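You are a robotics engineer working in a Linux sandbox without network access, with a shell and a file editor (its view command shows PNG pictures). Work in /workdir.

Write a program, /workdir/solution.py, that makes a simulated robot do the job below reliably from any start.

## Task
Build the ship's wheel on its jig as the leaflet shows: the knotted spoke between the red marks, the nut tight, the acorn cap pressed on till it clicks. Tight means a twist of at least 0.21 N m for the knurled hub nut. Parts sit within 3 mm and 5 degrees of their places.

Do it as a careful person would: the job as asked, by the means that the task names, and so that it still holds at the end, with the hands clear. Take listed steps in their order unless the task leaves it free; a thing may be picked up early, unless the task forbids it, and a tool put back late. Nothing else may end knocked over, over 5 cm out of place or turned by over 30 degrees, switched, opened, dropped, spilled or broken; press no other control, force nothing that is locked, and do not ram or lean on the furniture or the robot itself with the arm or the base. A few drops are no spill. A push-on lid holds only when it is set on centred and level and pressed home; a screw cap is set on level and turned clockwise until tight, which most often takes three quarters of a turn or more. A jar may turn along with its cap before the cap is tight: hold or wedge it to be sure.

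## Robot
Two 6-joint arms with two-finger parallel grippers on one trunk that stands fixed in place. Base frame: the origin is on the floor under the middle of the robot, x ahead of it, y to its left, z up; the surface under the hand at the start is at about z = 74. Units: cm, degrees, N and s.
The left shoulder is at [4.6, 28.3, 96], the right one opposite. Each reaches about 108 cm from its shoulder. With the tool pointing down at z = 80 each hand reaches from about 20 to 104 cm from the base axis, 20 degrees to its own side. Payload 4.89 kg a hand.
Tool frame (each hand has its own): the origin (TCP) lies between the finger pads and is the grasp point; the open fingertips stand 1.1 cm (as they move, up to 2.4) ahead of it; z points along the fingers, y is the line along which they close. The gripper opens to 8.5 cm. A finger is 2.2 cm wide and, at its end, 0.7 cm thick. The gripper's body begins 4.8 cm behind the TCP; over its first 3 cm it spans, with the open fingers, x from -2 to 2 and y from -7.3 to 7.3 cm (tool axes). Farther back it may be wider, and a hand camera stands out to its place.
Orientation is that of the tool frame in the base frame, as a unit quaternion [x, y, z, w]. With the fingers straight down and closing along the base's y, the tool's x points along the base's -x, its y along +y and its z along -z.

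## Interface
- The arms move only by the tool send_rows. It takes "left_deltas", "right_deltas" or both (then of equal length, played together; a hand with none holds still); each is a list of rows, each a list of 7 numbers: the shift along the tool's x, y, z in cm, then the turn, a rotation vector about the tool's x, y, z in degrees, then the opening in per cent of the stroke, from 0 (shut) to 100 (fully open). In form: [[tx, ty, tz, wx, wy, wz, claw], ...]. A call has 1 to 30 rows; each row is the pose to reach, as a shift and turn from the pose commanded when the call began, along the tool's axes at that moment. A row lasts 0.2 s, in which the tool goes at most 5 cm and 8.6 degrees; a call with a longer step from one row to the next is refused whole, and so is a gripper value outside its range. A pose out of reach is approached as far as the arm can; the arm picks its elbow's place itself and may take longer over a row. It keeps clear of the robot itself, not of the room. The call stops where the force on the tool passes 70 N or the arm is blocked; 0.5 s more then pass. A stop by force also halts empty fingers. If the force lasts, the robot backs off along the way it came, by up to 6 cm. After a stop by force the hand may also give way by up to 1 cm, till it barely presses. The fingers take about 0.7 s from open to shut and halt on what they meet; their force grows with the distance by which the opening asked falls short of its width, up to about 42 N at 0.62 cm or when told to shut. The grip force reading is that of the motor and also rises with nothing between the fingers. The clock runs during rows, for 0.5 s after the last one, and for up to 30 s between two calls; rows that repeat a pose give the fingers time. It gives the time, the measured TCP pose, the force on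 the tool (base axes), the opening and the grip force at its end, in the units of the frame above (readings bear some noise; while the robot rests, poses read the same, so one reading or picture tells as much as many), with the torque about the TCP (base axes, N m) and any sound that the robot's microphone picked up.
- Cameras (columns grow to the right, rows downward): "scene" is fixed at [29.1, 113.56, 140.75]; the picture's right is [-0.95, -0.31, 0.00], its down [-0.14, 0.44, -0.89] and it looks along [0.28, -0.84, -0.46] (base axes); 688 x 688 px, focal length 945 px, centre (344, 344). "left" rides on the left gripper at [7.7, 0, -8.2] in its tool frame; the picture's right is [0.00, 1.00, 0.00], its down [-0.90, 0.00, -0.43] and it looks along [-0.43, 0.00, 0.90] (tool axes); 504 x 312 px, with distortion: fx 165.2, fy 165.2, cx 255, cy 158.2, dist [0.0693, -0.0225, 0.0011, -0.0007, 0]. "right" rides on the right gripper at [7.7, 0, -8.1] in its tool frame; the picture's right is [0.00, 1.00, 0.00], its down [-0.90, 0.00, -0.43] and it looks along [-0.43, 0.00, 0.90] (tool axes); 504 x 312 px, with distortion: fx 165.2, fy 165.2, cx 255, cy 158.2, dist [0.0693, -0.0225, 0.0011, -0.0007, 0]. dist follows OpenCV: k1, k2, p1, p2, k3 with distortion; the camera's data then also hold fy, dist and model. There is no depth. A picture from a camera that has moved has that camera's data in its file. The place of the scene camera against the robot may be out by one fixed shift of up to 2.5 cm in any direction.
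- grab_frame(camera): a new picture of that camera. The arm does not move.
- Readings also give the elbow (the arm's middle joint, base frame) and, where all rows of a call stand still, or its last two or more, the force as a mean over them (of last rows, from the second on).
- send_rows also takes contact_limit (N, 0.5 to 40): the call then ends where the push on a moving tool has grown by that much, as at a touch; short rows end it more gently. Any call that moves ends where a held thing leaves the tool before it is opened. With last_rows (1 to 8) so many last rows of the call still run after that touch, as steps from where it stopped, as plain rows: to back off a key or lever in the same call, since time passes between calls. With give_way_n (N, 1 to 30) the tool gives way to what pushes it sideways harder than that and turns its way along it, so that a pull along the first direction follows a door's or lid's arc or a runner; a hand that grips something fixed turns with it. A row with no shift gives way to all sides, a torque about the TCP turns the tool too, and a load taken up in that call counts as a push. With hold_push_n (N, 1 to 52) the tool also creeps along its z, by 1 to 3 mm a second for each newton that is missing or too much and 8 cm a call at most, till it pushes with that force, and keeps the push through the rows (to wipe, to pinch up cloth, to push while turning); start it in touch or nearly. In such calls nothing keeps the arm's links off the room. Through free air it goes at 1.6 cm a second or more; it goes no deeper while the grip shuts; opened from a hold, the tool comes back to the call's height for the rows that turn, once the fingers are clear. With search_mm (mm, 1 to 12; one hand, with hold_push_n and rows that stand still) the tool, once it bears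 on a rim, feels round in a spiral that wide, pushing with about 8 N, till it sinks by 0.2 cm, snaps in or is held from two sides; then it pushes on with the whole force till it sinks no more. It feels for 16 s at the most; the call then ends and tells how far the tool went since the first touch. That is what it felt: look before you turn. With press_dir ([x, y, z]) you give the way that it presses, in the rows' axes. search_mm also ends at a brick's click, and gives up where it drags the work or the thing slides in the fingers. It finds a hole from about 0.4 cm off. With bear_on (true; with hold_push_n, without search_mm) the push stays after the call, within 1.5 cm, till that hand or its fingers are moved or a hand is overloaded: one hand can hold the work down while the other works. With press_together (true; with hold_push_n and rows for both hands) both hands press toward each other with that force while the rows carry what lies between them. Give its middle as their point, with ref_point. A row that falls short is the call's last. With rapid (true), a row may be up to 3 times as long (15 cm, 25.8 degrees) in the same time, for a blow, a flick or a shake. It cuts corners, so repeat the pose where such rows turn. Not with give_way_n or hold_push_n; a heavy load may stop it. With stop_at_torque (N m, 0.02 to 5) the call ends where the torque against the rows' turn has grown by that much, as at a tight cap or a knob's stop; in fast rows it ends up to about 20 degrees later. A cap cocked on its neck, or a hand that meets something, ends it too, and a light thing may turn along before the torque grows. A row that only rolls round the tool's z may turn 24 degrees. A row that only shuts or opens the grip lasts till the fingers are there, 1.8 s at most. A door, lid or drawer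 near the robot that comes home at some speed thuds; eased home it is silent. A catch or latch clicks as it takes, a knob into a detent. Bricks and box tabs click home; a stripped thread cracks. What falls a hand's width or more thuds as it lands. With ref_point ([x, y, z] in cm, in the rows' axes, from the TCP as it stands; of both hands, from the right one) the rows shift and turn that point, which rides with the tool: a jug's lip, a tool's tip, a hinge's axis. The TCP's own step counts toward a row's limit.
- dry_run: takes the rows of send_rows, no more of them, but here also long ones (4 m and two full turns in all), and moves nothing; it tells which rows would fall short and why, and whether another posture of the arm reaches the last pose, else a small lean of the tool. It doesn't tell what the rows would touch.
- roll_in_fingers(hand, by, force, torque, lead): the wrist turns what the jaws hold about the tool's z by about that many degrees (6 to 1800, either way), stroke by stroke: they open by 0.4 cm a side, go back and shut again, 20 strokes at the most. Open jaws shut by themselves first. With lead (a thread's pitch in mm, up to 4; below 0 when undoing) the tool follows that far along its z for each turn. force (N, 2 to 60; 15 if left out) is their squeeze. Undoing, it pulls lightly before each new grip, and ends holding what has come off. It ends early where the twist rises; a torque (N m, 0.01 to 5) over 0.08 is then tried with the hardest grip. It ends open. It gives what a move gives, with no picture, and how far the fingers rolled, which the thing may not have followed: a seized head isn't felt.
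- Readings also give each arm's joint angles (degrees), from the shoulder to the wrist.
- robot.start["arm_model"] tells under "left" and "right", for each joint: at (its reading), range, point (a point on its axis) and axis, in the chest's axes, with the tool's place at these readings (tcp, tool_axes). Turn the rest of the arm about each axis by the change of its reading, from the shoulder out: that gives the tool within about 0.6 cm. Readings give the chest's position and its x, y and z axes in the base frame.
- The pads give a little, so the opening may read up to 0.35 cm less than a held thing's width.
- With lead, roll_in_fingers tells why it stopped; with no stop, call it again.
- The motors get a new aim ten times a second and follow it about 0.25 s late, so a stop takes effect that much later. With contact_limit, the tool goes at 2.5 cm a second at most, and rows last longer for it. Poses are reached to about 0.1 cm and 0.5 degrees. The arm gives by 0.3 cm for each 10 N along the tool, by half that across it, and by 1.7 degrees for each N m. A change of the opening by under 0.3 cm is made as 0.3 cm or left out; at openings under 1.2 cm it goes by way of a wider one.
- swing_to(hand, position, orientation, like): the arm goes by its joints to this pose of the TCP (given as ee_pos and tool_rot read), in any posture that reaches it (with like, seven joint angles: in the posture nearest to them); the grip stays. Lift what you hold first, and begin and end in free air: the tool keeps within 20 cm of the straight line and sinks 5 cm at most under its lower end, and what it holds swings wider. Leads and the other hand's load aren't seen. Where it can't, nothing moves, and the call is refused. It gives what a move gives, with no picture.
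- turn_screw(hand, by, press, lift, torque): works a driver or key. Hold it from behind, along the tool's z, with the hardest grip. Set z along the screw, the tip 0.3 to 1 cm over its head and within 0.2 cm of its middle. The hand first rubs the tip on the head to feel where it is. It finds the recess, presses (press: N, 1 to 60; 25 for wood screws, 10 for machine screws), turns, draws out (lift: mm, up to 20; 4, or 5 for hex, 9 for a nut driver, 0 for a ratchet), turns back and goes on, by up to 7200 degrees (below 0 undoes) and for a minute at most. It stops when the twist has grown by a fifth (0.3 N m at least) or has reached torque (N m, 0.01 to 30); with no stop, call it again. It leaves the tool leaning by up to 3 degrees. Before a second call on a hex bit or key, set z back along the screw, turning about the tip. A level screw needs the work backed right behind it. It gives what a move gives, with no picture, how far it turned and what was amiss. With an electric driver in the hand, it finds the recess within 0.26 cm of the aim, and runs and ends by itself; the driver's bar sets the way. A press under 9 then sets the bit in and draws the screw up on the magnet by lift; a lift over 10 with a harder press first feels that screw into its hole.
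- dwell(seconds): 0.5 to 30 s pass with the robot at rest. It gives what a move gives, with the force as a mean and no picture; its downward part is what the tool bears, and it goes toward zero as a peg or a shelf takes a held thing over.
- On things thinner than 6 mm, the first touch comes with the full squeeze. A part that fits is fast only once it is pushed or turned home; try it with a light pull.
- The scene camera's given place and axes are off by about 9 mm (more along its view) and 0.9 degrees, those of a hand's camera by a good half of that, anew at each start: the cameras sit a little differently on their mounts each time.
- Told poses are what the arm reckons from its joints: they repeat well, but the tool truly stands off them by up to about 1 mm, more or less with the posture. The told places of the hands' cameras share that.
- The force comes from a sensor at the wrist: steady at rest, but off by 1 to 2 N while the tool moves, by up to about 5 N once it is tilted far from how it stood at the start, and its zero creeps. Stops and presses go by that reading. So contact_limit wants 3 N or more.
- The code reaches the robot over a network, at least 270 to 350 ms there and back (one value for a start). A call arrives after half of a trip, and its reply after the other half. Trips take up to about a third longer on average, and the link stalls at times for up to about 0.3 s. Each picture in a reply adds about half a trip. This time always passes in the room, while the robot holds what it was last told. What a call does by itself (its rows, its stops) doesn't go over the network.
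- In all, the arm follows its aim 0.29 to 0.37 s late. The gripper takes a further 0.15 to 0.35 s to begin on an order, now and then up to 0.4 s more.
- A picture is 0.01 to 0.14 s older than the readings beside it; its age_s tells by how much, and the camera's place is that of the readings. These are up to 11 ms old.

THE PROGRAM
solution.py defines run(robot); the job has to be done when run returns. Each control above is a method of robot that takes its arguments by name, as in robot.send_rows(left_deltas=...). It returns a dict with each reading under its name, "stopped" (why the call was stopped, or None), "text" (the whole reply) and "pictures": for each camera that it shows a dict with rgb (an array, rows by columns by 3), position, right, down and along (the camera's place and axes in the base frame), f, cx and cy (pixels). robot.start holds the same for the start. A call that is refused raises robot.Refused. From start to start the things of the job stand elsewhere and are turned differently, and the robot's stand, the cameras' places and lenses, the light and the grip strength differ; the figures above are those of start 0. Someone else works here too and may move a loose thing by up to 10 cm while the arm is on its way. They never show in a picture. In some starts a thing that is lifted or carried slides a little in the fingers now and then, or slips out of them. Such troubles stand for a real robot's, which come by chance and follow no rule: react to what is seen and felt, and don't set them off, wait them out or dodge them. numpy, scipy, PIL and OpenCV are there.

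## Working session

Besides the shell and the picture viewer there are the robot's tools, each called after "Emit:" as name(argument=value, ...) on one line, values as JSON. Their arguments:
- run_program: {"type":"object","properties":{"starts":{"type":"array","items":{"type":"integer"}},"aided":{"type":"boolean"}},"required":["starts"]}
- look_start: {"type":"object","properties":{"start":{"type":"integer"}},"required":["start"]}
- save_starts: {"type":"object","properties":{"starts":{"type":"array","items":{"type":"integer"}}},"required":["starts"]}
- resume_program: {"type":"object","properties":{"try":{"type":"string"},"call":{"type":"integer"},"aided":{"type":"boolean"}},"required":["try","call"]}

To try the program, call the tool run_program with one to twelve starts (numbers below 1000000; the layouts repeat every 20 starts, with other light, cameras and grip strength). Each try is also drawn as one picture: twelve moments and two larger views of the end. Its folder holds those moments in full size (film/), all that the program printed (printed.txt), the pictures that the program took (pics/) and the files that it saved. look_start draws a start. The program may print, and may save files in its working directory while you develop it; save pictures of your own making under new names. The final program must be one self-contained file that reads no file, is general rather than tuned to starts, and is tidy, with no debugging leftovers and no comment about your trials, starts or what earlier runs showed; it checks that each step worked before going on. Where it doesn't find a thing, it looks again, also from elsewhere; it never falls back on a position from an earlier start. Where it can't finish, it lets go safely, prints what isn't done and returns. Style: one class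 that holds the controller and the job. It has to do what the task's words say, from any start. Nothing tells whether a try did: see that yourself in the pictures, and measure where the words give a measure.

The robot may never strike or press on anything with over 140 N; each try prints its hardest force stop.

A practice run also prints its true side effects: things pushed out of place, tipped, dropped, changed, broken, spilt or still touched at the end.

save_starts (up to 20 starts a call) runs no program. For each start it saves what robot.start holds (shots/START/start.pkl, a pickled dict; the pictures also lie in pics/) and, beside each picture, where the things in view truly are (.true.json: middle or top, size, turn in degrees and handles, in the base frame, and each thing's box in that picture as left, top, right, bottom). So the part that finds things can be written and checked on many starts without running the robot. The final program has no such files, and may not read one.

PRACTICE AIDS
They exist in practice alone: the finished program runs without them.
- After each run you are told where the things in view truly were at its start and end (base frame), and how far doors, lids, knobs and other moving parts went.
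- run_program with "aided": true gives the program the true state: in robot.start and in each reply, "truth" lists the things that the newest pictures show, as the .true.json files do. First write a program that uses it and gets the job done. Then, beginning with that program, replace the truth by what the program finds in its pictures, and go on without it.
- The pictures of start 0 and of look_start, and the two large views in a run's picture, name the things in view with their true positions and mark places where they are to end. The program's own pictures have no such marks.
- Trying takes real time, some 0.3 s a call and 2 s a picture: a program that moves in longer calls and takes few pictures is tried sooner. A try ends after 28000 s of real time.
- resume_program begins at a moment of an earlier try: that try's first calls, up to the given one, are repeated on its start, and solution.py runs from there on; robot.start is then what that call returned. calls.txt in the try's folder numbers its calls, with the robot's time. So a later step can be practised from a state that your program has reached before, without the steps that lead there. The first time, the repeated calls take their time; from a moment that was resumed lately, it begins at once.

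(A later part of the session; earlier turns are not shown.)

Emit:
run_program(starts=[4001,4003,4004,4005,4006,4008,4009,4012,4014,4015,4017,4019], aided=true)

```text
start 4001: the program ran to its end; ended at 1392 s after 573 calls; force stops 0; side effects: none; picture: runs/021_start4001/film.png
truly, at the start (base frame, cm): knotted king spoke middle [58.0, -40.0, 76.1], turned -90.0 degrees; turned wheel spoke middle [55.8, 20.2, 76.1], turned 90.0 degrees; turned wheel spoke middle [60.7, 20.0, 76.1], turned 90.0 degrees; turned wheel spoke middle [65.6, 20.4, 76.1], turned 90.0 degrees; turned wheel spoke middle [70.5, 20.2, 76.1], turned 90.0 degrees; turned wheel spoke middle [75.4, 20.0, 76.1], turned 90.0 degrees; turned wheel spoke middle [80.3, 20.4, 76.1], turned 90.0 degrees; turned wheel spoke middle [85.2, 20.2, 76.1], turned 90.0 degrees; curved rim piece middle [83.7, -31.5, 76.3], turned 0.0 degrees; curved rim piece middle [83.7, -43.5, 76.3], turned 0.0 degrees; curved rim piece middle [77.5, -31.5, 76.3], turned 0.0 degrees; curved rim piece middle [77.5, -43.5, 76.3], turned 0.0 degrees; curved rim piece middle [71.3, -31.5, 76.3], turned 0.0 degrees; curved rim piece middle [71.3, -43.5, 76.3], turned 0.0 degrees; curved rim piece middle [65.1, -31.5, 76.3], turned 0.0 degrees; curved rim piece middle [65.1, -43.5, 76.3], turned 0.0 degrees
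truly, at the end (base frame, cm): knotted king spoke middle [80.5, -10.0, 78.3], turned 0.0 degrees; turned wheel spoke middle [70.5, -19.9, 78.3], turned -90.0 degrees; turned wheel spoke middle [60.6, -9.9, 78.3], turned 180.0 degrees; turned wheel spoke middle [77.4, -17.0, 78.3], turned -45.0 degrees; turned wheel spoke middle [70.5, -0.1, 78.3], turned 89.0 degrees; turned wheel spoke middle [63.5, -17.0, 78.3], turned -135.0 degrees; turned wheel spoke middle [63.5, -3.0, 78.3], turned 135.0 degrees; turned wheel spoke middle [77.5, -3.0, 78.3], turned 45.0 degrees; curved rim piece middle [74.5, -0.5, 78.5], turned 67.0 degrees; curved rim piece middle [66.6, -19.5, 78.5], turned -113.0 degrees; curved rim piece middle [61.0, -13.9, 78.5], turned -158.0 degrees; curved rim piece middle [80.0, -6.1, 78.5], turned 22.0 degrees; curved rim piece middle [80.0, -13.9, 78.5], turned -23.0 degrees; curved rim piece middle [66.5, -0.5, 78.5], turned 113.0 degrees; curved rim piece middle [74.4, -19.5, 78.5], turned -67.0 degrees; curved rim piece middle [61.0, -6.0, 78.5], turned 158.0 degrees
The wheel is built: the nut is tight and the cap has clicked on.

start 4003: the program ran to its end; ended at 450 s after 197 calls; force stops 0; side effects: none; picture: runs/021_start4003/film.png
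truly, at the start (base frame, cm): knotted king spoke middle [56.6, -31.4, 76.1], turned 105.0 degrees; turned wheel spoke middle [55.8, 30.2, 76.1], turned 90.0 degrees; turned wheel spoke middle [60.7, 30.0, 76.1], turned 90.0 degrees; turned wheel spoke middle [65.6, 30.4, 76.1], turned 90.0 degrees; turned wheel spoke middle [70.5, 30.2, 76.1], turned 90.0 degrees; turned wheel spoke middle [75.4, 30.0, 76.1], turned 90.0 degrees; turned wheel spoke middle [80.3, 30.4, 76.1], turned 90.0 degrees; turned wheel spoke middle [85.2, 30.2, 76.1], turned 90.0 degrees; curved rim piece middle [83.7, -21.5, 76.3], turned 0.0 degrees; curved rim piece middle [83.7, -33.5, 76.3], turned 0.0 degrees; curved rim piece middle [77.5, -21.5, 76.3], turned 0.0 degrees; curved rim piece middle [77.5, -33.5, 76.3], turned 0.0 degrees; curved rim piece middle [71.3, -21.5, 76.3], turned 0.0 degrees; curved rim piece middle [71.3, -33.5, 76.3], turned 0.0 degrees; curved rim piece middle [65.1, -21.5, 76.3], turned 0.0 degrees; curved rim piece middle [64.2, -32.1, 76.3], turned 24.0 degrees
truly, at the end (base frame, cm): knotted king spoke middle [80.5, 0.0, 78.3], turned 0.0 degrees; turned wheel spoke middle [70.5, -9.9, 78.3], turned -90.0 degrees; turned wheel spoke middle [63.5, 7.0, 78.3], turned 135.0 degrees; turned wheel spoke middle [77.5, 7.0, 78.3], turned 45.0 degrees; turned wheel spoke middle [70.5, 30.1, 76.1], turned 90.0 degrees; turned wheel spoke middle [75.4, 30.0, 76.1], turned 91.0 degrees; turned wheel spoke middle [80.3, 30.4, 76.1], turned 90.0 degrees; turned wheel spoke middle [65.6, 20.1, 76.2], turned 61.0 degrees; curved rim piece middle [83.7, -21.5, 76.3], turned 0.0 degrees; curved rim piece middle [83.7, -33.5, 76.3], turned 0.0 degrees; curved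 rim piece middle [77.5, -21.5, 76.3], turned 0.0 degrees; curved rim piece middle [77.5, -33.5, 76.3], turned 0.0 degrees; curved rim piece middle [71.3, -21.5, 76.3], turned 0.0 degrees; curved rim piece middle [71.3, -33.5, 76.3], turned 0.0 degrees; curved rim piece middle [65.1, -21.5, 76.3], turned 0.0 degrees; curved rim piece middle [64.2, -32.1, 76.3], turned 24.0 degrees
Stopped: row 1 steps farther than a row can; nothing moved. Not done: spoke, spoke, spoke, spoke, rim piece, rim piece, rim piece, rim piece, rim piece, rim piece, rim piece, rim piece, hub plate, nut, cap.

start 4004: the program ran to its end; ended at 716 s after 282 calls; force stops 0; side effects: none; picture: runs/021_start4004/film.png
truly, at the start (base frame, cm): knotted king spoke middle [58.0, -35.0, 76.1], turned -90.0 degrees; turned wheel spoke middle [55.8, 25.2, 76.1], turned 90.0 degrees; turned wheel spoke middle [60.7, 25.0, 76.1], turned 90.0 degrees; turned wheel spoke middle [65.6, 25.4, 76.1], turned 90.0 degrees; turned wheel spoke middle [70.5, 25.2, 76.1], turned 90.0 degrees; turned wheel spoke middle [75.4, 25.0, 76.1], turned 90.0 degrees; turned wheel spoke middle [80.3, 25.4, 76.1], turned 90.0 degrees; turned wheel spoke middle [85.2, 25.2, 76.1], turned 90.0 degrees; curved rim piece middle [83.7, -26.5, 76.3], turned 0.0 degrees; curved rim piece middle [83.7, -38.5, 76.3], turned 0.0 degrees; curved rim piece middle [77.5, -26.5, 76.3], turned 0.0 degrees; curved rim piece middle [77.5, -38.5, 76.3], turned 0.0 degrees; curved rim piece middle [71.3, -26.5, 76.3], turned 0.0 degrees; curved rim piece middle [71.3, -38.5, 76.3], turned 0.0 degrees; curved rim piece middle [65.1, -26.5, 76.3], turned 0.0 degrees; curved rim piece middle [64.5, -39.4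, 76.3], turned -31.0 degrees
truly, at the end (base frame, cm): knotted king spoke middle [80.5, -5.0, 78.3], turned 0.0 degrees; turned wheel spoke middle [55.8, 25.2, 76.1], turned 90.0 degrees; turned wheel spoke middle [60.8, -32.1, 76.1], turned 90.0 degrees; turned wheel spoke middle [65.6, 25.4, 76.1], turned 90.0 degrees; turned wheel spoke middle [70.5, 25.2, 76.1], turned 90.0 degrees; turned wheel spoke middle [75.4, 25.0, 76.1], turned 90.0 degrees; turned wheel spoke middle [80.3, 25.4, 76.1], turned 90.0 degrees; turned wheel spoke middle [85.2, 25.2, 76.1], turned 90.0 degrees; curved rim piece middle [83.7, -26.5, 76.3], turned 0.0 degrees; curved rim piece middle [83.7, -38.5, 76.3], turned 0.0 degrees; curved rim piece middle [77.5, -26.5, 76.3], turned 0.0 degrees; curved rim piece middle [77.5, -38.5, 76.3], turned 0.0 degrees; curved rim piece middle [71.3, -26.5, 76.3], turned 0.0 degrees; curved rim piece middle [71.3, -38.5, 76.3], turned 0.0 degrees; curved rim piece middle [65.1, -26.5, 76.3], turned 0.0 degrees; curved rim piece middle [64.5, -39.4, 76.3], turned -31.0 degrees
Stopped: too many moves in a row went wrong. Not done: spoke, spoke, spoke, spoke, spoke, spoke, spoke, rim piece, rim piece, rim piece, rim piece, rim piece, rim piece, rim piece, rim piece, hub plate, nut, cap.

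start 4005: the program ran to its end; ended at 1208 s after 528 calls; force stops 0; side effects: none; picture: runs/021_start4005/film.png
truly, at the start (base frame, cm): knotted king spoke middle [53.0, -30.0, 76.1], turned -90.0 degrees; turned wheel spoke middle [50.8, 30.2, 76.1], turned 90.0 degrees; turned wheel spoke middle [55.7, 30.0, 76.1], turned 90.0 degrees; turned wheel spoke middle [60.6, 30.4, 76.1], turned 90.0 degrees; turned wheel spoke middle [65.5, 30.2, 76.1], turned 90.0 degrees; turned wheel spoke middle [70.4, 30.0, 76.1], turned 90.0 degrees; turned wheel spoke middle [75.3, 30.4, 76.1], turned 90.0 degrees; turned wheel spoke middle [80.2, 30.2, 76.1], turned 90.0 degrees; curved rim piece middle [78.7, -21.5, 76.3], turned 0.0 degrees; curved rim piece middle [78.7, -33.5, 76.3], turned 0.0 degrees; curved rim piece middle [72.5, -21.5, 76.3], turned 0.0 degrees; curved rim piece middle [72.5, -33.5, 76.3], turned 0.0 degrees; curved rim piece middle [66.3, -21.5, 76.3], turned 0.0 degrees; curved rim piece middle [66.3, -33.5, 76.3], turned 0.0 degrees; curved rim piece middle [60.1, -21.5, 76.3], turned 0.0 degrees; curved rim piece middle [58.3, -32.0, 76.3], turned 9.0 degrees
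truly, at the end (base frame, cm): knotted king spoke middle [75.5, 0.0, 78.3], turned 0.0 degrees; turned wheel spoke middle [58.5, 7.0, 78.3], turned 135.0 degrees; turned wheel spoke middle [65.5, -9.9, 78.3], turned -90.0 degrees; turned wheel spoke middle [72.5, 6.9, 78.3], turned 45.0 degrees; turned wheel spoke middle [72.5, -7.0, 78.3], turned -45.0 degrees; turned wheel spoke middle [58.5, -6.9, 78.3], turned -135.0 degrees; turned wheel spoke middle [55.6, 0.0, 78.3], turned -180.0 degrees; turned wheel spoke middle [65.5, 9.9, 78.3], turned 90.0 degrees; curved rim piece middle [69.5, -9.5, 78.5], turned -67.0 degrees; curved rim piece middle [56.0, 3.9, 78.5], turned 157.0 degrees; curved rim piece middle [75.0, 3.9, 78.5], turned 23.0 degrees; curved rim piece middle [56.0, -3.9, 78.5], turned -157.0 degrees; curved rim piece middle [75.1, -4.0, 78.5], turned -22.0 degrees; curved rim piece middle [61.6, 9.5, 78.5], turned 113.0 degrees; curved rim piece middle [61.5, -9.4, 78.5], turned -113.0 degrees; curved rim piece middle [68.5, 5.8, 80.2], turned 62.0 degrees
Stopped: no rim piece is to be seen. Not done: rim piece, hub plate, nut, cap.

start 4006: the program ran to its end; ended at 1123 s after 495 calls; force stops 0; side effects: none; picture: runs/021_start4006/film.png
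truly, at the start (base frame, cm): knotted king spoke middle [58.0, -25.0, 76.1], turned -90.0 degrees; turned wheel spoke middle [55.8, 35.2, 76.1], turned 90.0 degrees; turned wheel spoke middle [60.7, 35.0, 76.1], turned 90.0 degrees; turned wheel spoke middle [65.6, 35.4, 76.1], turned 90.0 degrees; turned wheel spoke middle [70.5, 35.2, 76.1], turned 90.0 degrees; turned wheel spoke middle [75.4, 35.0, 76.1], turned 90.0 degrees; turned wheel spoke middle [80.3, 35.4, 76.1], turned 90.0 degrees; turned wheel spoke middle [85.2, 35.2, 76.1], turned 90.0 degrees; curved rim piece middle [83.7, -16.5, 76.3], turned 0.0 degrees; curved rim piece middle [83.7, -28.5, 76.3], turned 0.0 degrees; curved rim piece middle [77.5, -16.5, 76.3], turned 0.0 degrees; curved rim piece middle [77.5, -28.5, 76.3], turned 0.0 degrees; curved rim piece middle [71.3, -16.5, 76.3], turned 0.0 degrees; curved rim piece middle [71.3, -28.5, 76.3], turned 0.0 degrees; curved rim piece middle [65.1, -16.5, 76.3], turned 0.0 degrees; curved rim piece middle [65.1, -28.5, 76.3], turned 0.0 degrees
truly, at the end (base frame, cm): knotted king spoke middle [80.5, 5.0, 78.3], turned 0.0 degrees; turned wheel spoke middle [77.5, -2.0, 78.3], turned -45.0 degrees; turned wheel spoke middle [70.5, -4.9, 78.3], turned -90.0 degrees; turned wheel spoke middle [63.6, 12.0, 78.3], turned 135.0 degrees; turned wheel spoke middle [60.6, 5.0, 78.3], turned 180.0 degrees; turned wheel spoke middle [70.5, 14.9, 78.3], turned 90.0 degrees; turned wheel spoke middle [77.5, 12.0, 78.3], turned 45.0 degrees; turned wheel spoke middle [63.6, -2.0, 78.3], turned -135.0 degrees; curved rim piece middle [80.1, 8.9, 78.5], turned 22.0 degrees; curved rim piece middle [61.0, 8.9, 78.5], turned 158.0 degrees; curved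 rim piece middle [80.1, 1.1, 78.5], turned -22.0 degrees; curved rim piece middle [66.6, 14.5, 78.5], turned 113.0 degrees; curved rim piece middle [66.6, -4.5, 78.5], turned -113.0 degrees; curved rim piece middle [74.1, 12.3, 80.1], turned 63.0 degrees; curved rim piece middle [74.5, -4.5, 78.5], turned -68.0 degrees; curved rim piece middle [61.0, 1.0, 78.5], turned -157.0 degrees
Stopped: no rim piece can be brought to its seat. Not done: rim piece, hub plate, nut, cap.

start 4008: the program ran to its end; ended at 1283 s after 497 calls; force stops 0; side effects: none; picture: runs/021_start4008/film.png
truly, at the start (base frame, cm): knotted king spoke middle [63.0, -35.0, 76.1], turned -90.0 degrees; turned wheel spoke middle [60.8, 25.2, 76.1], turned 90.0 degrees; turned wheel spoke middle [65.7, 25.0, 76.1], turned 90.0 degrees; turned wheel spoke middle [70.6, 25.4, 76.1], turned 90.0 degrees; turned wheel spoke middle [74.6, 21.2, 76.1], turned -84.0 degrees; turned wheel spoke middle [80.4, 25.0, 76.1], turned 90.0 degrees; turned wheel spoke middle [85.3, 25.4, 76.1], turned 90.0 degrees; turned wheel spoke middle [90.2, 25.2, 76.1], turned 90.0 degrees; curved rim piece middle [88.7, -26.5, 76.3], turned 0.0 degrees; curved rim piece middle [88.7, -38.5, 76.3], turned 0.0 degrees; curved rim piece middle [82.5, -26.5, 76.3], turned 0.0 degrees; curved rim piece middle [82.5, -38.5, 76.3], turned 0.0 degrees; curved rim piece middle [76.3, -26.5, 76.3], turned 0.0 degrees; curved rim piece middle [76.3, -38.5, 76.3], turned 0.0 degrees; curved rim piece middle [70.1, -26.5, 76.3], turned 0.0 degrees; curved rim piece middle [69.0, -39.5, 76.3], turned -154.0 degrees
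truly, at the end (base frame, cm): knotted king spoke middle [85.4, -5.1, 78.3], turned 0.0 degrees; turned wheel spoke middle [82.4, -12.0, 78.3], turned -45.0 degrees; turned wheel spoke middle [65.6, -5.0, 78.3], turned -180.0 degrees; turned wheel spoke middle [68.5, -12.0, 78.3], turned -135.0 degrees; turned wheel spoke middle [75.5, 4.9, 78.3], turned 90.0 degrees; turned wheel spoke middle [75.5, -14.9, 78.3], turned -90.0 degrees; turned wheel spoke middle [82.4, 2.0, 78.3], turned 45.0 degrees; turned wheel spoke middle [68.5, 2.0, 78.3], turned 135.0 degrees; curved rim piece middle [79.4, -14.5, 78.5], turned -67.0 degrees; curved rim piece middle [84.9, -1.1, 78.5], turned 23.0 degrees; curved rim piece middle [84.9, -9.0, 78.5], turned -23.0 degrees; curved rim piece middle [71.5, 4.5, 78.5], turned 113.0 degrees; curved rim piece middle [66.0, -1.0, 78.5], turned 157.0 degrees; curved rim piece middle [79.4, 4.5, 78.5], turned 67.0 degrees; curved rim piece middle [66.0, -9.0, 78.5], turned -158.0 degrees; curved rim piece middle [71.5, -14.6, 78.5], turned -113.0 degrees
Stopped: no cap can be brought to its seat. Not done: cap.

start 4009: the program ran to its end; ended at 1438 s after 589 calls; force stops 0; side effects: none; picture: runs/021_start4009/film.png
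truly, at the start (base frame, cm): knotted king spoke middle [68.0, -20.0, 76.1], turned -90.0 degrees; turned wheel spoke middle [65.8, 40.2, 76.1], turned 90.0 degrees; turned wheel spoke middle [70.7, 40.0, 76.1], turned 90.0 degrees; turned wheel spoke middle [75.6, 40.4, 76.1], turned 90.0 degrees; turned wheel spoke middle [80.5, 40.2, 76.1], turned 90.0 degrees; turned wheel spoke middle [85.4, 40.0, 76.1], turned 90.0 degrees; turned wheel spoke middle [90.3, 40.4, 76.1], turned 90.0 degrees; turned wheel spoke middle [95.2, 40.2, 76.1], turned 90.0 degrees; curved rim piece middle [93.7, -11.5, 76.3], turned 0.0 degrees; curved rim piece middle [93.7, -23.5, 76.3], turned 0.0 degrees; curved rim piece middle [87.5, -11.5, 76.3], turned 0.0 degrees; curved rim piece middle [87.5, -23.5, 76.3], turned 0.0 degrees; curved rim piece middle [81.3, -11.5, 76.3], turned 0.0 degrees; curved rim piece middle [81.3, -23.5, 76.3], turned 0.0 degrees; curved rim piece middle [75.1, -11.5, 76.3], turned 0.0 degrees; curved rim piece middle [76.4, -23.7, 76.3], turned -3.0 degrees
truly, at the end (base frame, cm): knotted king spoke middle [90.5, 10.0, 78.3], turned -1.0 degrees; turned wheel spoke middle [73.5, 3.1, 78.3], turned -135.0 degrees; turned wheel spoke middle [80.6, 19.9, 78.3], turned 89.0 degrees; turned wheel spoke middle [87.6, 17.0, 78.3], turned 44.0 degrees; turned wheel spoke middle [70.6, 10.1, 78.3], turned 180.0 degrees; turned wheel spoke middle [80.5, 0.2, 78.3], turned -90.0 degrees; turned wheel spoke middle [73.6, 17.1, 78.3], turned 135.0 degrees; turned wheel spoke middle [87.4, 3.0, 78.3], turned -46.0 degrees; curved rim piece middle [90.0, 6.0, 78.5], turned -23.0 degrees; curved rim piece middle [76.7, 19.6, 78.5], turned 112.0 degrees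; curved rim piece middle [76.5, 0.6, 78.5], turned -113.0 degrees; curved rim piece middle [71.0, 6.1, 78.5], turned -158.0 degrees; curved rim piece middle [84.4, 0.5, 78.5], turned -68.0 degrees; curved rim piece middle [71.0, 14.0, 78.5], turned 157.0 degrees; curved rim piece middle [90.1, 13.9, 78.5], turned 22.0 degrees; curved rim piece middle [84.6, 19.5, 78.5], turned 67.0 degrees
Stopped: no cap is to be seen. Not done: cap.

start 4012: the program ran to its end; ended at 817 s after 348 calls; force stops 0; side effects: none; picture: runs/021_start4012/film.png
truly, at the start (base frame, cm): knotted king spoke middle [63.0, -30.0, 76.1], turned -90.0 degrees; turned wheel spoke middle [60.8, 30.2, 76.1], turned 90.0 degrees; turned wheel spoke middle [65.7, 30.0, 76.1], turned 90.0 degrees; turned wheel spoke middle [70.6, 30.4, 76.1], turned 90.0 degrees; turned wheel spoke middle [75.5, 30.2, 76.1], turned 90.0 degrees; turned wheel spoke middle [80.4, 30.0, 76.1], turned 90.0 degrees; turned wheel spoke middle [85.3, 30.4, 76.1], turned 90.0 degrees; turned wheel spoke middle [90.2, 30.2, 76.1], turned 90.0 degrees; curved rim piece middle [88.7, -21.5, 76.3], turned 0.0 degrees; curved rim piece middle [88.7, -33.5, 76.3], turned 0.0 degrees; curved rim piece middle [82.5, -21.5, 76.3], turned 0.0 degrees; curved rim piece middle [82.5, -33.5, 76.3], turned 0.0 degrees; curved rim piece middle [77.4, -19.4, 76.3], turned -178.0 degrees; curved rim piece middle [76.3, -33.5, 76.3], turned 0.0 degrees; curved rim piece middle [71.4, -22.0, 76.3], turned 3.0 degrees; curved rim piece middle [71.7, -35.1, 76.3], turned 5.0 degrees
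truly, at the end (base frame, cm): knotted king spoke middle [85.5, -0.1, 78.3], turned 0.0 degrees; turned wheel spoke middle [82.5, -7.0, 78.3], turned -45.0 degrees; turned wheel spoke middle [82.6, 7.0, 78.3], turned 45.0 degrees; turned wheel spoke middle [75.4, -9.9, 78.3], turned -90.0 degrees; turned wheel spoke middle [65.6, 0.1, 78.3], turned 180.0 degrees; turned wheel spoke middle [75.6, 9.9, 78.3], turned 90.0 degrees; turned wheel spoke middle [68.5, -7.0, 78.3], turned -135.0 degrees; turned wheel spoke middle [68.5, 7.0, 78.3], turned 135.0 degrees; curved rim piece middle [79.3, -9.5, 78.5], turned -68.0 degrees; curved rim piece middle [88.8, -33.5, 76.3], turned 0.0 degrees; curved rim piece middle [82.6, -21.5, 76.3], turned 0.0 degrees; curved rim piece middle [66.5, -5.4, 79.0], turned -154.0 degrees; curved rim piece middle [77.5, -19.4, 76.3], turned -178.0 degrees; curved rim piece middle [71.6, 9.6, 78.5], turned 113.0 degrees; curved rim piece middle [85.1, 3.9, 78.5], turned 22.0 degrees; curved rim piece middle [71.7, -35.1, 76.3], turned 5.0 degrees
Stopped: no rim piece can be brought to its seat. Not done: rim piece, rim piece, rim piece, rim piece, rim piece, hub plate, nut, cap.

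start 4014: the program ran to its end; ended at 1455 s after 587 calls; force stops 0; side effects: none; picture: runs/021_start4014/film.png
truly, at the start (base frame, cm): knotted king spoke middle [73.0, -40.0, 76.1], turned -90.0 degrees; turned wheel spoke middle [70.8, 20.2, 76.1], turned 90.0 degrees; turned wheel spoke middle [75.7, 20.0, 76.1], turned 90.0 degrees; turned wheel spoke middle [80.6, 20.4, 76.1], turned 90.0 degrees; turned wheel spoke middle [85.7, 18.9, 76.1], turned 101.0 degrees; turned wheel spoke middle [90.4, 20.0, 76.1], turned 90.0 degrees; turned wheel spoke middle [95.3, 20.4, 76.1], turned 90.0 degrees; turned wheel spoke middle [100.2, 20.2, 76.1], turned 90.0 degrees; curved rim piece middle [98.7, -31.5, 76.3], turned 0.0 degrees; curved rim piece middle [98.7, -43.5, 76.3], turned 0.0 degrees; curved rim piece middle [92.5, -31.5, 76.3], turned 0.0 degrees; curved rim piece middle [92.5, -43.5, 76.3], turned 0.0 degrees; curved rim piece middle [86.3, -31.5, 76.3], turned 0.0 degrees; curved rim piece middle [86.3, -43.5, 76.3], turned 0.0 degrees; curved rim piece middle [80.1, -31.5, 76.3], turned 0.0 degrees; curved rim piece middle [80.1, -43.5, 76.3], turned 0.0 degrees
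truly, at the end (base frame, cm): knotted king spoke middle [95.4, -10.0, 78.3], turned 0.0 degrees; turned wheel spoke middle [85.4, -19.9, 78.3], turned -90.0 degrees; turned wheel spoke middle [78.5, -17.0, 78.3], turned -135.0 degrees; turned wheel spoke middle [92.5, -3.0, 78.3], turned 45.0 degrees; turned wheel spoke middle [75.6, -10.0, 78.3], turned -180.0 degrees; turned wheel spoke middle [78.4, -3.0, 78.3], turned 135.0 degrees; turned wheel spoke middle [85.5, -0.1, 78.3], turned 90.0 degrees; turned wheel spoke middle [92.4, -17.0, 78.3], turned -45.0 degrees; curved rim piece middle [94.9, -14.0, 78.5], turned -23.0 degrees; curved rim piece middle [81.5, -19.5, 78.5], turned -113.0 degrees; curved rim piece middle [89.3, -19.5, 78.5], turned -68.0 degrees; curved rim piece middle [75.9, -6.0, 78.5], turned 158.0 degrees; curved rim piece middle [76.0, -14.0, 78.5], turned -157.0 degrees; curved rim piece middle [89.5, -0.5, 78.5], turned 67.0 degrees; curved rim piece middle [95.0, -6.1, 78.5], turned 22.0 degrees; curved rim piece middle [81.5, -0.5, 78.5], turned 113.0 degrees
The wheel is built: the nut is tight and the cap has clicked on.

start 4015: the program ran to its end; ended at 451 s after 192 calls; force stops 0; side effects: none; picture: runs/021_start4015/film.png
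truly, at the start (base frame, cm): knotted king spoke middle [58.0, -40.0, 76.1], turned -90.0 degrees; turned wheel spoke middle [55.8, 20.2, 76.1], turned 90.0 degrees; turned wheel spoke middle [60.7, 20.0, 76.1], turned 90.0 degrees; turned wheel spoke middle [65.6, 20.4, 76.1], turned 90.0 degrees; turned wheel spoke middle [70.5, 20.2, 76.1], turned 90.0 degrees; turned wheel spoke middle [75.4, 20.0, 76.1], turned 90.0 degrees; turned wheel spoke middle [80.3, 20.4, 76.1], turned 90.0 degrees; turned wheel spoke middle [85.2, 20.2, 76.1], turned 90.0 degrees; curved rim piece middle [83.7, -31.5, 76.3], turned 0.0 degrees; curved rim piece middle [83.7, -43.5, 76.3], turned 0.0 degrees; curved rim piece middle [77.5, -31.5, 76.3], turned 0.0 degrees; curved rim piece middle [77.5, -43.5, 76.3], turned 0.0 degrees; curved rim piece middle [71.3, -31.5, 76.3], turned 0.0 degrees; curved rim piece middle [71.3, -43.5, 76.3], turned 0.0 degrees; curved rim piece middle [65.1, -31.5, 76.3], turned 0.0 degrees; curved rim piece middle [65.1, -43.5, 76.3], turned 0.0 degrees
truly, at the end (base frame, cm): knotted king spoke middle [80.5, -10.0, 78.3], turned 0.0 degrees; turned wheel spoke middle [70.5, -19.9, 78.3], turned -90.0 degrees; turned wheel spoke middle [63.6, 4.3, 76.6], turned 22.0 degrees; turned wheel spoke middle [77.5, -3.0, 78.3], turned 45.0 degrees; turned wheel spoke middle [77.5, -17.0, 78.3], turned -45.0 degrees; turned wheel spoke middle [60.6, -10.0, 78.3], turned -180.0 degrees; turned wheel spoke middle [70.5, -0.1, 78.3], turned 90.0 degrees; turned wheel spoke middle [63.5, -17.0, 78.3], turned -135.0 degrees; curved rim piece middle [83.7, -31.5, 76.3], turned 0.0 degrees; curved rim piece middle [83.7, -43.5, 76.3], turned 0.0 degrees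; curved rim piece middle [77.5, -31.5, 76.3], turned 0.0 degrees; curved rim piece middle [77.5, -43.5, 76.3], turned 0.0 degrees; curved rim piece middle [71.3, -31.5, 76.3], turned 0.0 degrees; curved rim piece middle [71.3, -43.5, 76.3], turned 0.0 degrees; curved rim piece middle [65.1, -31.5, 76.3], turned 0.0 degrees; curved rim piece middle [65.1, -43.5, 76.3], turned 0.0 degrees
Stopped: no spoke can be brought to its seat. Not done: spoke, rim piece, rim piece, rim piece, rim piece, rim piece, rim piece, rim piece, rim piece, hub plate, nut, cap.

start 4017: the program ran to its end; ended at 1406 s after 559 calls; force stops 0; side effects: none; picture: runs/021_start4017/film.png
truly, at the start (base frame, cm): knotted king spoke middle [73.0, -35.0, 76.1], turned -90.0 degrees; turned wheel spoke middle [70.8, 25.2, 76.1], turned 90.0 degrees; turned wheel spoke middle [75.7, 25.0, 76.1], turned 90.0 degrees; turned wheel spoke middle [80.6, 25.4, 76.1], turned 90.0 degrees; turned wheel spoke middle [85.5, 25.2, 76.1], turned 90.0 degrees; turned wheel spoke middle [90.4, 25.0, 76.1], turned 90.0 degrees; turned wheel spoke middle [95.3, 25.4, 76.1], turned 90.0 degrees; turned wheel spoke middle [100.2, 25.2, 76.1], turned 90.0 degrees; curved rim piece middle [98.7, -26.5, 76.3], turned 0.0 degrees; curved rim piece middle [98.7, -38.5, 76.3], turned 0.0 degrees; curved rim piece middle [92.5, -26.5, 76.3], turned 0.0 degrees; curved rim piece middle [92.5, -38.5, 76.3], turned 0.0 degrees; curved rim piece middle [86.3, -26.5, 76.3], turned 0.0 degrees; curved rim piece middle [86.3, -38.5, 76.3], turned 0.0 degrees; curved rim piece middle [80.1, -26.5, 76.3], turned 0.0 degrees; curved rim piece middle [80.1, -38.5, 76.3], turned 0.0 degrees
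truly, at the end (base frame, cm): knotted king spoke middle [95.5, -5.0, 78.3], turned 0.0 degrees; turned wheel spoke middle [92.5, -12.0, 78.3], turned -45.0 degrees; turned wheel spoke middle [92.5, 2.0, 78.3], turned 45.0 degrees; turned wheel spoke middle [85.5, 4.8, 78.3], turned 90.0 degrees; turned wheel spoke middle [78.5, 2.0, 78.3], turned 135.0 degrees; turned wheel spoke middle [75.6, -5.0, 78.3], turned 180.0 degrees; turned wheel spoke middle [78.5, -12.0, 78.3], turned -135.0 degrees; turned wheel spoke middle [85.5, -14.9, 78.3], turned -90.0 degrees; curved rim piece middle [95.0, -9.0, 78.5], turned -23.0 degrees; curved rim piece middle [95.0, -1.0, 78.5], turned 22.0 degrees; curved rim piece middle [89.4, -14.5, 78.5], turned -67.0 degrees; curved rim piece middle [75.9, -1.1, 78.5], turned 158.0 degrees; curved rim piece middle [81.6, -14.5, 78.5], turned -113.0 degrees; curved rim piece middle [89.5, 4.5, 78.5], turned 68.0 degrees; curved rim piece middle [76.0, -9.0, 78.5], turned -158.0 degrees; curved rim piece middle [81.5, 4.5, 78.5], turned 112.0 degrees
The wheel is built: the nut is tight and the cap has clicked on.

start 4019: the program ran to its end; ended at 1660 s after 745 calls; force stops 0; side effects: none; picture: runs/021_start4019/film.png
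truly, at the start (base frame, cm): knotted king spoke middle [58.0, -35.0, 76.1], turned -90.0 degrees; turned wheel spoke middle [55.8, 25.2, 76.1], turned 90.0 degrees; turned wheel spoke middle [60.7, 25.0, 76.1], turned 90.0 degrees; turned wheel spoke middle [66.2, 26.5, 76.1], turned -97.0 degrees; turned wheel spoke middle [70.5, 25.2, 76.1], turned 90.0 degrees; turned wheel spoke middle [75.4, 25.0, 76.1], turned 90.0 degrees; turned wheel spoke middle [80.3, 25.4, 76.1], turned 90.0 degrees; turned wheel spoke middle [85.2, 25.2, 76.1], turned 90.0 degrees; curved rim piece middle [83.7, -26.5, 76.3], turned 0.0 degrees; curved rim piece middle [83.7, -38.5, 76.3], turned 0.0 degrees; curved rim piece middle [77.5, -26.5, 76.3], turned 0.0 degrees; curved rim piece middle [77.5, -38.5, 76.3], turned 0.0 degrees; curved rim piece middle [71.3, -26.5, 76.3], turned 0.0 degrees; curved rim piece middle [71.3, -38.5, 76.3], turned 0.0 degrees; curved rim piece middle [64.0, -26.0, 76.3], turned 30.0 degrees; curved rim piece middle [63.9, -39.5, 76.3], turned -12.0 degrees
truly, at the end (base frame, cm): knotted king spoke middle [80.5, -5.0, 78.3], turned 0.0 degrees; turned wheel spoke middle [63.5, -11.9, 78.3], turned -135.0 degrees; turned wheel spoke middle [77.5, 2.0, 78.3], turned 45.0 degrees; turned wheel spoke middle [70.5, -14.9, 78.3], turned -90.0 degrees; turned wheel spoke middle [77.5, -12.0, 78.3], turned -45.0 degrees; turned wheel spoke middle [63.6, 2.0, 78.3], turned 135.0 degrees; turned wheel spoke middle [70.5, 4.9, 78.3], turned 90.0 degrees; turned wheel spoke middle [60.7, -5.0, 78.3], turned 180.0 degrees; curved rim piece middle [61.0, -8.9, 78.5], turned -158.0 degrees; curved rim piece middle [61.0, -1.1, 78.5], turned 158.0 degrees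; curved rim piece middle [66.5, -14.4, 78.5], turned -113.0 degrees; curved rim piece middle [80.1, -1.1, 78.5], turned 23.0 degrees; curved rim piece middle [74.4, -14.5, 78.5], turned -68.0 degrees; curved rim piece middle [74.4, 4.5, 78.5], turned 68.0 degrees; curved rim piece middle [66.6, 4.5, 78.5], turned 113.0 degrees; curved rim piece middle [80.0, -9.0, 78.5], turned -23.0 degrees
Stopped: no nut can be brought to its seat. Not done: nut, cap.
```

```bash
cd /workdir/dev && python3 events.py '021_*' 2>&1 | sed 's/ spoke / s /; s/  */ /g' | cut -c1-150
```

```text
021_start4001 moves 28 searches 4 BUILT
 @76 s l t0 r0: F[72.39 6.97 81.51], line_up!
 @90 s r t0 r0: stray:l7.0 0.73
 @154 s l t0 r0: F[77.4 -3.1 82.2], line_up!
 @167 s r t0 r0: stray:l0.5 0.72
 @245 rim r t0 r0: F[ 75.01 -22.23 82.93], line_up!
 @256 rim r t0 r0: stray:l1.6 0.74, tip_over
 @280 rim l t0 r0: stray:l0.5 0.79, tip_over
 @305 rim l t0 r0: stray:l89.7 0.78, tip_over
 @328 rim l t0 r0: stray:l0.0 0.82
 @417 rim r t0 r0: F[ 80.78 -30.42 81.01], line_up!
 @428 rim r t0 r0: stray:l88.7 0.80, tip_over
 @451 rim r t0 r0: stray:l0.0 0.84
 @510 nut r t0 r0: F[ 69.29 -11.6 86.52], line_up!
 @522 nut r t0 r5: stray:l23.9 0.77
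021_start4003 moves 8 searches 0 FAILED
 @59 s l t0 r0: F[70.75 16.1 81.47], line_up!
 @72 s l t0 r0: stray:l90.0 0.66, tip_over
 @96 s l t0 r0: stray:l0.0 0.75
 @159 s l t0 r0: F[78.78 -1.11 86.37], line_up!
 @172 s r t0 r0: stray:l13.8 0.60, Stopped: row 1 steps farther than a row can; nothing moved. , set_aside
021_start4004 moves 11 searches 0 FAILED
 @57 s l t0 r0: F[68.75 7.38 81.42], line_up!
 @70 s l t0 r0: stray:l3.9 0.68, tip_over
 @94 s r t0 r0: stray:l3.2 0.64, tip_over
 @119 s r t0 r0: stray:l3.8 0.65, tip_over
 @142 s r t0 r0: stray:l3.6 0.66, tip_over
 @165 s r t0 r0: stray:l2.6 0.64, tip_over
 @188 s r t0 r0: stray:l2.2 0.63, tip_over
 @211 s r t0 r0: stray:l3.5 0.63, tip_over
 @234 s r t0 r0: stray:l2.9 0.63, tip_over
 @257 s r t0 r0: stray:l2.5 0.63, tip_over, Stopped: too many moves in a row went wrong. Not done: spoke
021_start4005 moves 20 searches 4 FAILED
 @94 s l t0 r0: F[56.53 22.36 80.27], line_up!
 @105 s l t0 r0: stray:l0.0 0.74
 @132 s l t0 r0: F[72.36 19.35 81.05], line_up!
 @144 s l t0 r0: stray:l89.3 0.76, tip_over
 @167 s l t0 r0: stray:l0.0 0.71
 @306 rim r t0 r0: F[68.32 5.71 86.52], line_up!
 @318 rim r t0 r0: stray:-, stray:-, stray:-, stray:-
 @381 rim r t0 r0: stray:-, stray:-, stray:-
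 @488 : stray:-, stray:-, stray:-, Stopped: no rim piece is to be seen. Not done: rim piece, hu
021_start4006 moves 24 searches 2 FAILED
 @42 king r t0 r0: DROP#51 n=21 [61.01, -20.61, 82.25] 5, line_up!
 @54 king r t0 r0: stray:l0.0 0.78
 @114 s l t0 r0: F[67.41 28.09 80.76], line_up!
 @126 s l t0 r0: stray:l0.0 0.80
 @182 s l t0 r0: lay_down
 @213 s l t0 r0: F[66.93 26.26 82.34], line_up!
 @225 s l t0 r0: stray:l0.0 0.80, DROP#242 n=13 [66.18, 22.26, 84.5] 5, line_up!
 @245 s l t0 r0: stray:l0.0 0.79
 @320 rim r t0 r0: F[82.73 -9.23 82.71], line_up!
 @331 rim r t0 r0: stray:l89.0 0.82, tip_over
 @354 rim r t0 r0: stray:l0.0 0.81
 @394 rim r t0 r0: F[74.27 12.47 84.72], line_up!
 @405 rim r t0 r0: stray:-, stray:-, stray:-, stray:-
 @463 rim r t0 r0: stray:l19.8 0.72
 @493 : Stopped: no rim piece can be brought to its seat. Not done: 
021_start4008 moves 26 searches 6 FAILED
 @58 s l t0 r0: F[73.08 12.1 81.29], line_up!
 @71 s r t0 r0: stray:l3.9 0.67
 @99 s l t0 r0: F[71.39 3.24 83.72], line_up!
 @112 s l t8 r0: stray:l11.3 0.69
 @319 rim r t0 r0: F[ 77.12 -25.59 82.34], line_up!
 @330 rim r t0 r0: stray:l89.7 0.77, tip_over
 @353 rim r t0 r0: stray:l0.0 0.83
 @379 rim r t0 r0: F[ 83.59 -18.7 82.84], line_up!
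 @390 rim r t15 r5: stray:l34.9 0.81
 @454 cap l t0 r0: F[75.37 -4.97 87.32], line_up!
 @466 cap r t38 r15: stray:l1.1 0.68, pick!
 @485 : stray:l2.9 0.69, Stopped: no cap can be brought to its seat. Not done: cap.
021_start4009 moves 28 searches 7 FAILED
 @72 s l t0 r0: F[86.2 10.78 86.48], line_up!
 @82 s l t0 r-10: stray:l3.3 0.62, lay_down
 @107 s l t0 r0: stray:l0.0 0.72, pick!
 @120 s l t0 r0: stray:l0.0 0.73
 @214 s l t0 r0: F[77.54 32.42 79.33], lay_down
 @223 s l t0 r0: stray:l0.0 0.69, lower!, draw_out, lower!, draw_out
 @283 rim r t0 r0: F[ 82.83 -15.01 80.98], line_up!
 @298 rim r t-8 r0: stray:l38.6 0.74
 @342 rim r t0 r-5: F[83.82 -1.42 83.05], line_up!
 @355 rim r t0 r0: stray:l86.7 0.69, tip_over
 @380 rim r t0 r0: stray:l0.0 0.79
 @489 nut l t0 r0: line_up!, lay_down, set_aside
 @506 nut l t0 r0: stray:l0.0 0.48
 @534 cap l t0 r0: F[82.78 12.91 86.03], line_up!
 @545 : stray:-, stray:-, stray:-, stray:-, Stopped: no cap is to be seen. Not done: cap.
021_start4012 moves 17 searches 6 FAILED
 @41 king r t0 r0: F[84.33 -1.64 86.68], line_up!
 @53 king r t0 r0: stray:l89.9 0.69, tip_over
 @79 king r t0 r0: stray:l0.0 0.75
 @156 s l t0 r0: F[71.6 6.31 86.37], line_up!
 @167 s l t0 r0: stray:l85.6 0.74, tip_over
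 @192 s l t0 r0: stray:l0.0 0.71
 @288 rim r t0 r0: F[66.76 -5.04 82.75], line_up!
 @300 rim l t8 r0: stray:l30.8 0.74
 @346 : Stopped: no rim piece can be brought to its seat. Not done: 
021_start4014 moves 29 searches 6 BUILT
 @94 s l t0 r0: F[79.32 -1.36 81.87], line_up!
 @108 s l t0 r0: stray:l89.2 0.65, tip_over
 @141 s l t0 r0: stray:l0.0 0.65
 @168 s r t8 r0: F[ 92.46 -17.11 82.21], line_up!
 @182 s r t0 r0: stray:l1.0 0.73
 @207 s l t-15 r0: lower!, draw_out
 @251 s l t-15 r-10: lay_down
 @300 rim r t0 r0: F[ 76.38 -15.64 82.49], line_up!
 @311 rim r t15 r0: stray:l18.5 0.79, lay_down
 @385 rim r t0 r0: F[ 82.74 -31.37 82.21], line_up!
 @398 rim r t0 r0: stray:l87.9 0.75, tip_over
 @421 rim r t0 r0: stray:l0.0 0.77
 @510 nut r t0 r0: F[ 74.75 -23.19 82.86], line_up!
 @521 nut r t0 r0: stray:l0.0 0.64
 @549 cap l t22 r0: lay_down
021_start4015 moves 9 searches 2 FAILED
 @57 s l t0 r0: F[65.41 1.79 81.35], line_up!
 @72 s l t0 r0: stray:l44.8 0.67
 @190 : Stopped: no s can be brought to its seat. Not done: spok
021_start4017 moves 29 searches 4 BUILT
 @41 king r t15 r0: F[ 87.42 -16.19 81.28], line_up!
 @54 king r t0 r0: stray:l89.9 0.66, tip_over
 @79 king r t15 r0: stray:l0.0 0.69
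 @206 s l t-8 r-10: F[85.45 18.45 78.72], lay_down
 @217 s l t0 r0: stray:l89.3 0.77, tip_over
 @240 s l t-30 r0: stray:l0.0 0.77
 @316 rim r t0 r5: lay_down
 @364 rim r t0 r0: F[ 82.88 -26.21 82.02], line_up!
 @375 rim r t0 r0: stray:l0.0 0.73
 @416 rim r t15 r-5: F[ 98.37 -24.78 80.94], line_up!
 @427 rim r t0 r-10: stray:l0.0 0.80, lay_down
 @481 nut r t0 r0: F[ 79.65 -12.36 83.41], line_up!
 @492 nut r t0 r-5: stray:l0.7 0.69
 @520 cap l t15 r0: lay_down
021_start4019 moves 38 searches 5 FAILED
 @41 king r t0 r0: F[ 75.81 -11.31 85.92], line_up!
 @54 king r t0 r0: stray:l5.9 0.67
 @79 s l t0 r0: DROP#88 n=21 [65.29, 14.62, 82.58] 8, line_up!
 @91 s l t0 r0: stray:l22.5 0.72
 @134 s l t0 r0: F[70.97 8.48 81.45], line_up!
 @146 s l t0 r0: stray:l2.5 0.73, tip_over
 @169 s l t0 r0: stray:l1.3 0.72, tip_over
 @192 s l t0 r0: stray:l1.0 0.70, tip_over
 @215 s l t0 r15: stray:l43.5 0.71, tip_over
 @238 s l t0 r0: stray:l87.7 0.68, DROP#254 n=10 [56.81, 19.32, 79.91] 7, pick!
 @255 s l t0 r0: stray:l87.4 0.69, DROP#271 n=9 [57.18, 19.45, 80.26] 7, pick!
 @272 s l t0 r0: stray:l87.3 0.71, tip_over
 @295 s l t0 r0: stray:l0.0 0.73, DROP#312 n=21 [67.05, 19.48, 81.25] 4, line_up!
 @315 s l t0 r0: stray:l0.0 0.76
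 @407 rim r t0 r0: F[ 69.2 -27. 82.35], line_up!
 @421 rim r t0 r0: stray:l12.5 0.68, lay_down
 @520 rim r t0 r0: F[ 65.08 -15.53 83.05], line_up!
 @531 rim r t0 r0: stray:l18.9 0.72, tip_over
 @554 rim r t0 r0: stray:l0.9 0.69, tip_over
 @577 rim r t0 r0: stray:l0.4 0.74, tip_over
 @600 rim r t0 r0: stray:l0.1 0.72, tip_over
 @623 rim r t0 r0: stray:l89.2 0.76, tip_over
 @646 rim r t0 r0: stray:l0.0 0.81
 @721 nut r t0 r0: F[70.56 -5.03 87.04], line_up!
 @733 : stray:l58.8 0.45, Stopped: no nut can be brought to its seat. Not done: nut, c
```

```bash
cd /workdir/dev && awk '/^STATE 172/,0' ../runs/021_start4003/log.txt | cut -c1-260 | sed -n '12,40p'; echo; awk '/^STATE 94/,/^STATE 119/' ../runs/021_start4004/log.txt | cut -c1-230 | sed -n '12,40p'
```

```text
  #183 send_rows r n=3  [75.56, -1.15, 88.13] F [0.2, -0.4, -0.2] M [0.07, 0.06, -0.02] w 8.51 0.1 q7 19.5 t 399.6  
  #184 grab_frame
find_stray(spoke) -> {name=spoke pose=[69.86 -1.22 81.31 y160.4 l13.8] match=0.60 count=113} 37s
plan() -> {cost=3.40 hand=right hold={opening=3.00 site=9.5/-0 face=2 turn=0 tilt=0 roll=0} target=[57.94 18.46 77.26 y-120.0 l40.0] entry=None part={name=spoke pose=[69.86 -1.22 81.31 y160.4 l13.8] match=0.60 count=113}} 3s
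  #185 send_rows r n=4  [79.65, -4.68, 83.82] F [0.4, 0.1, -0.5] M [0.02, 0.1, 0.02] w 3.04 0.1 q7 34.6 t 423.6  
  #186 grab_frame
  #187 send_rows r n=1  [79.32, -4.55, 82.45] F [0.7, -0.4, -0.2] M [0.09, 0.13, 0.0] w 3.04 0.1 q7 34.7 t 425.3  
  #188 send_rows r n=6 {'contact_limit': 8} [78.88, -4.43, 80.42] F [0.4, -0.5, -0.3] M [0.08, 0.11, 0.01] w 3.04 0.0 q7 34.8 t 427.4  
  #189 send_rows r n=1  [78.88, -4.44, 80.43] F [0.5, -0.5, -0.4] M [0.08, 0.11, 0.01] w 2.0 44.4 q7 34.8 t 429.2  
way_out() -> [0. 0. 0.]
  #190 send_rows r n=6 {'contact_limit': 14} [78.87, -4.46, 83.37] F [0.3, -0.2, -0.7] M [0.05, 0.09, 0.0] w 2.0 44.1 q7 34.8 t 431.2  
pick(right) -> True 29s
  #191 send_rows r n=21  [64.85, 21.62, 82.6] F [0.4, -0.7, 1.3] M [0.18, 0.09, 0.03] w 2.0 44.7 q7 1.8 t 435.8  ['right hand out of reach, approached as far as the arm can: row 18 (row 18: the arm would meet the other arm; short by 2.2 cm and 6.0 degrees)']
Stopped: row 1 steps farther than a row can; nothing moved. Not done: spoke, spoke, spoke, spoke, rim piece, rim piece, rim piece, rim piece, rim piece, rim piece, rim piece, rim piece, hub plate, nut, cap.
  #192 send_rows r n=27 {'contact_limit': 6} [64.79, 21.68, 78.85] F [0.0, 0.2, 2.0] M [0.15, 0.06, 0.05] w 2.0 44.1 q7 1.7 t 440.8 stopped in row 19 (right hand): the force on the tool changed by as mu 
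  #193 send_rows r n=1  [64.83, 21.66, 78.86] F [0.4, -0.2, 1.1] M [0.09, 0.06, 0.01] w 3.01 0.0 q7 2.2 t 442.2  
  #194 send_rows r n=4  [64.56, 21.97, 79.56] F [0.5, -0.7, 1.0] M [0.15, 0.07, 0.02] w 3.01 0.1 q7 2.5 t 443.5  ['right hand out of reach, approached as far as the arm can: row 2 (row 2: the arm would meet the other arm; short by 0.9 cm and 0.0 degrees)']
set_aside() -> None 19s
  #195 send_rows r n=5  [64.56, 21.97, 79.68] F [0.6, -0.2, 0.8] M [0.09, 0.08, -0.01] w 3.01 0.0 q7 2.5 t 444.6  ['right hand out of reach, approached as far as the arm can: row 1 (row 1: the arm would meet the other arm; short by 2.8 cm and 0.0 degrees)']
  #196 send_rows r n=20  [52.04, -42.03, 103.86] F [0.3, 0.0, -0.2] M [0.0, 0.06, 0.01] w 3.01 0.2 q7 -17.4 t 449.5  

  #105 send_rows r n=4  [57.11, -30.52, 88.11] F [0.5, -0.2, -0.5] M [0.04, 0.04, -0.01] w 8.52 0.2 q7 -2.0 t 237.9  
  #106 grab_frame
find_stray(spoke) -> {name=spoke pose=[61.03 -40.30 76.92 y-89.4 l3.2] match=0.64 count=129} 12s
plan() -> {cost=3.56 hand=right hold={opening=2.50 site=12.3/-0 face=2 turn=0 tilt=0 roll=0} target=[59.67 -41.94 77.23 y-90.0 l40.0] entry=None part={name=spoke pose=[61.03 -40.30 76.92 y-89.4 l3.2] match=0.64 count=129}}
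  #107 send_rows r n=14  [60.65, -27.9, 81.76] F [-0.2, -0.5, -0.2] M [0.08, -0.04, 0.03] w 2.48 0.1 q7 -89.6 t 261.0  
  #108 grab_frame
  #109 send_rows r n=1  [60.65, -27.91, 80.42] F [0.4, -0.4, -0.4] M [0.04, 0.03, 0.03] w 2.48 0.0 q7 -89.6 t 262.8  
  #110 send_rows r n=6 {'contact_limit': 8} [60.84, -27.9, 78.25] F [0.1, -0.6, -0.4] M [0.07, 0.01, 0.04] w 2.48 0.1 q7 -90.1 t 264.9  
  #111 send_rows r n=1  [60.83, -27.9, 78.26] F [0.1, -0.3, 0.4] M [0.04, 0.02, 0.04] w 2.04 33.0 q7 -90.1 t 266.5  
way_out() -> [0. 0. 0.]
  #112 send_rows r n=6 {'contact_limit': 14} [60.83, -27.93, 81.26] F [0.2, -0.8, -1.2] M [0.11, 0.01, 0.0] w 2.04 32.6 q7 -90.1 t 268.7  
pick(right) -> True 29s
  #113 send_rows r n=7  [58.79, -29.59, 80.85] F [0.5, -0.3, -0.6] M [-0.01, 0.01, 0.08] w 2.04 33.0 q7 -91.1 t 271.1  
  #114 send_rows r n=10 {'contact_limit': 5} [58.75, -29.65, 78.36] F [0.5, -0.4, -0.4] M [0.02, 0.03, 0.1] w 2.04 32.3 q7 -91.1 t 274.1  
  #115 send_rows r n=1  [58.79, -29.62, 78.34] F [0.4, -0.7, 0.2] M [0.03, 0.05, 0.14] w 2.52 0.0 q7 -91.0 t 276.1  
  #116 send_rows r n=11 {'contact_limit': 8} [55.82, -29.6, 79.43] F [0.1, -0.4, -0.2] M [0.02, -0.02, 0.11] w 2.52 0.0 q7 -91.1 t 279.3  
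  #117 send_rows r n=1  [55.82, -29.6, 79.42] F [0.4, -0.4, -0.1] M [0.01, 0.02, 0.1] w 2.52 0.1 q7 -91.1 t 280.5  
  #118 send_rows r n=4  [53.53, -29.62, 82.08] F [1.0, -0.3, -0.6] M [0.01, 0.03, 0.08] w 2.52 0.2 q7 -91.2 t 282.3  
tip_over(right) -> None 16s
  #119 send_rows r n=2  [53.5, -29.6, 88.07] F [0.6, -0.7, -0.9] M [0.04, -0.03, 0.11] w 2.52 0.0 q7 -91.1 t 283.7  
MOVE False real 425
STATE 119 open 18
```

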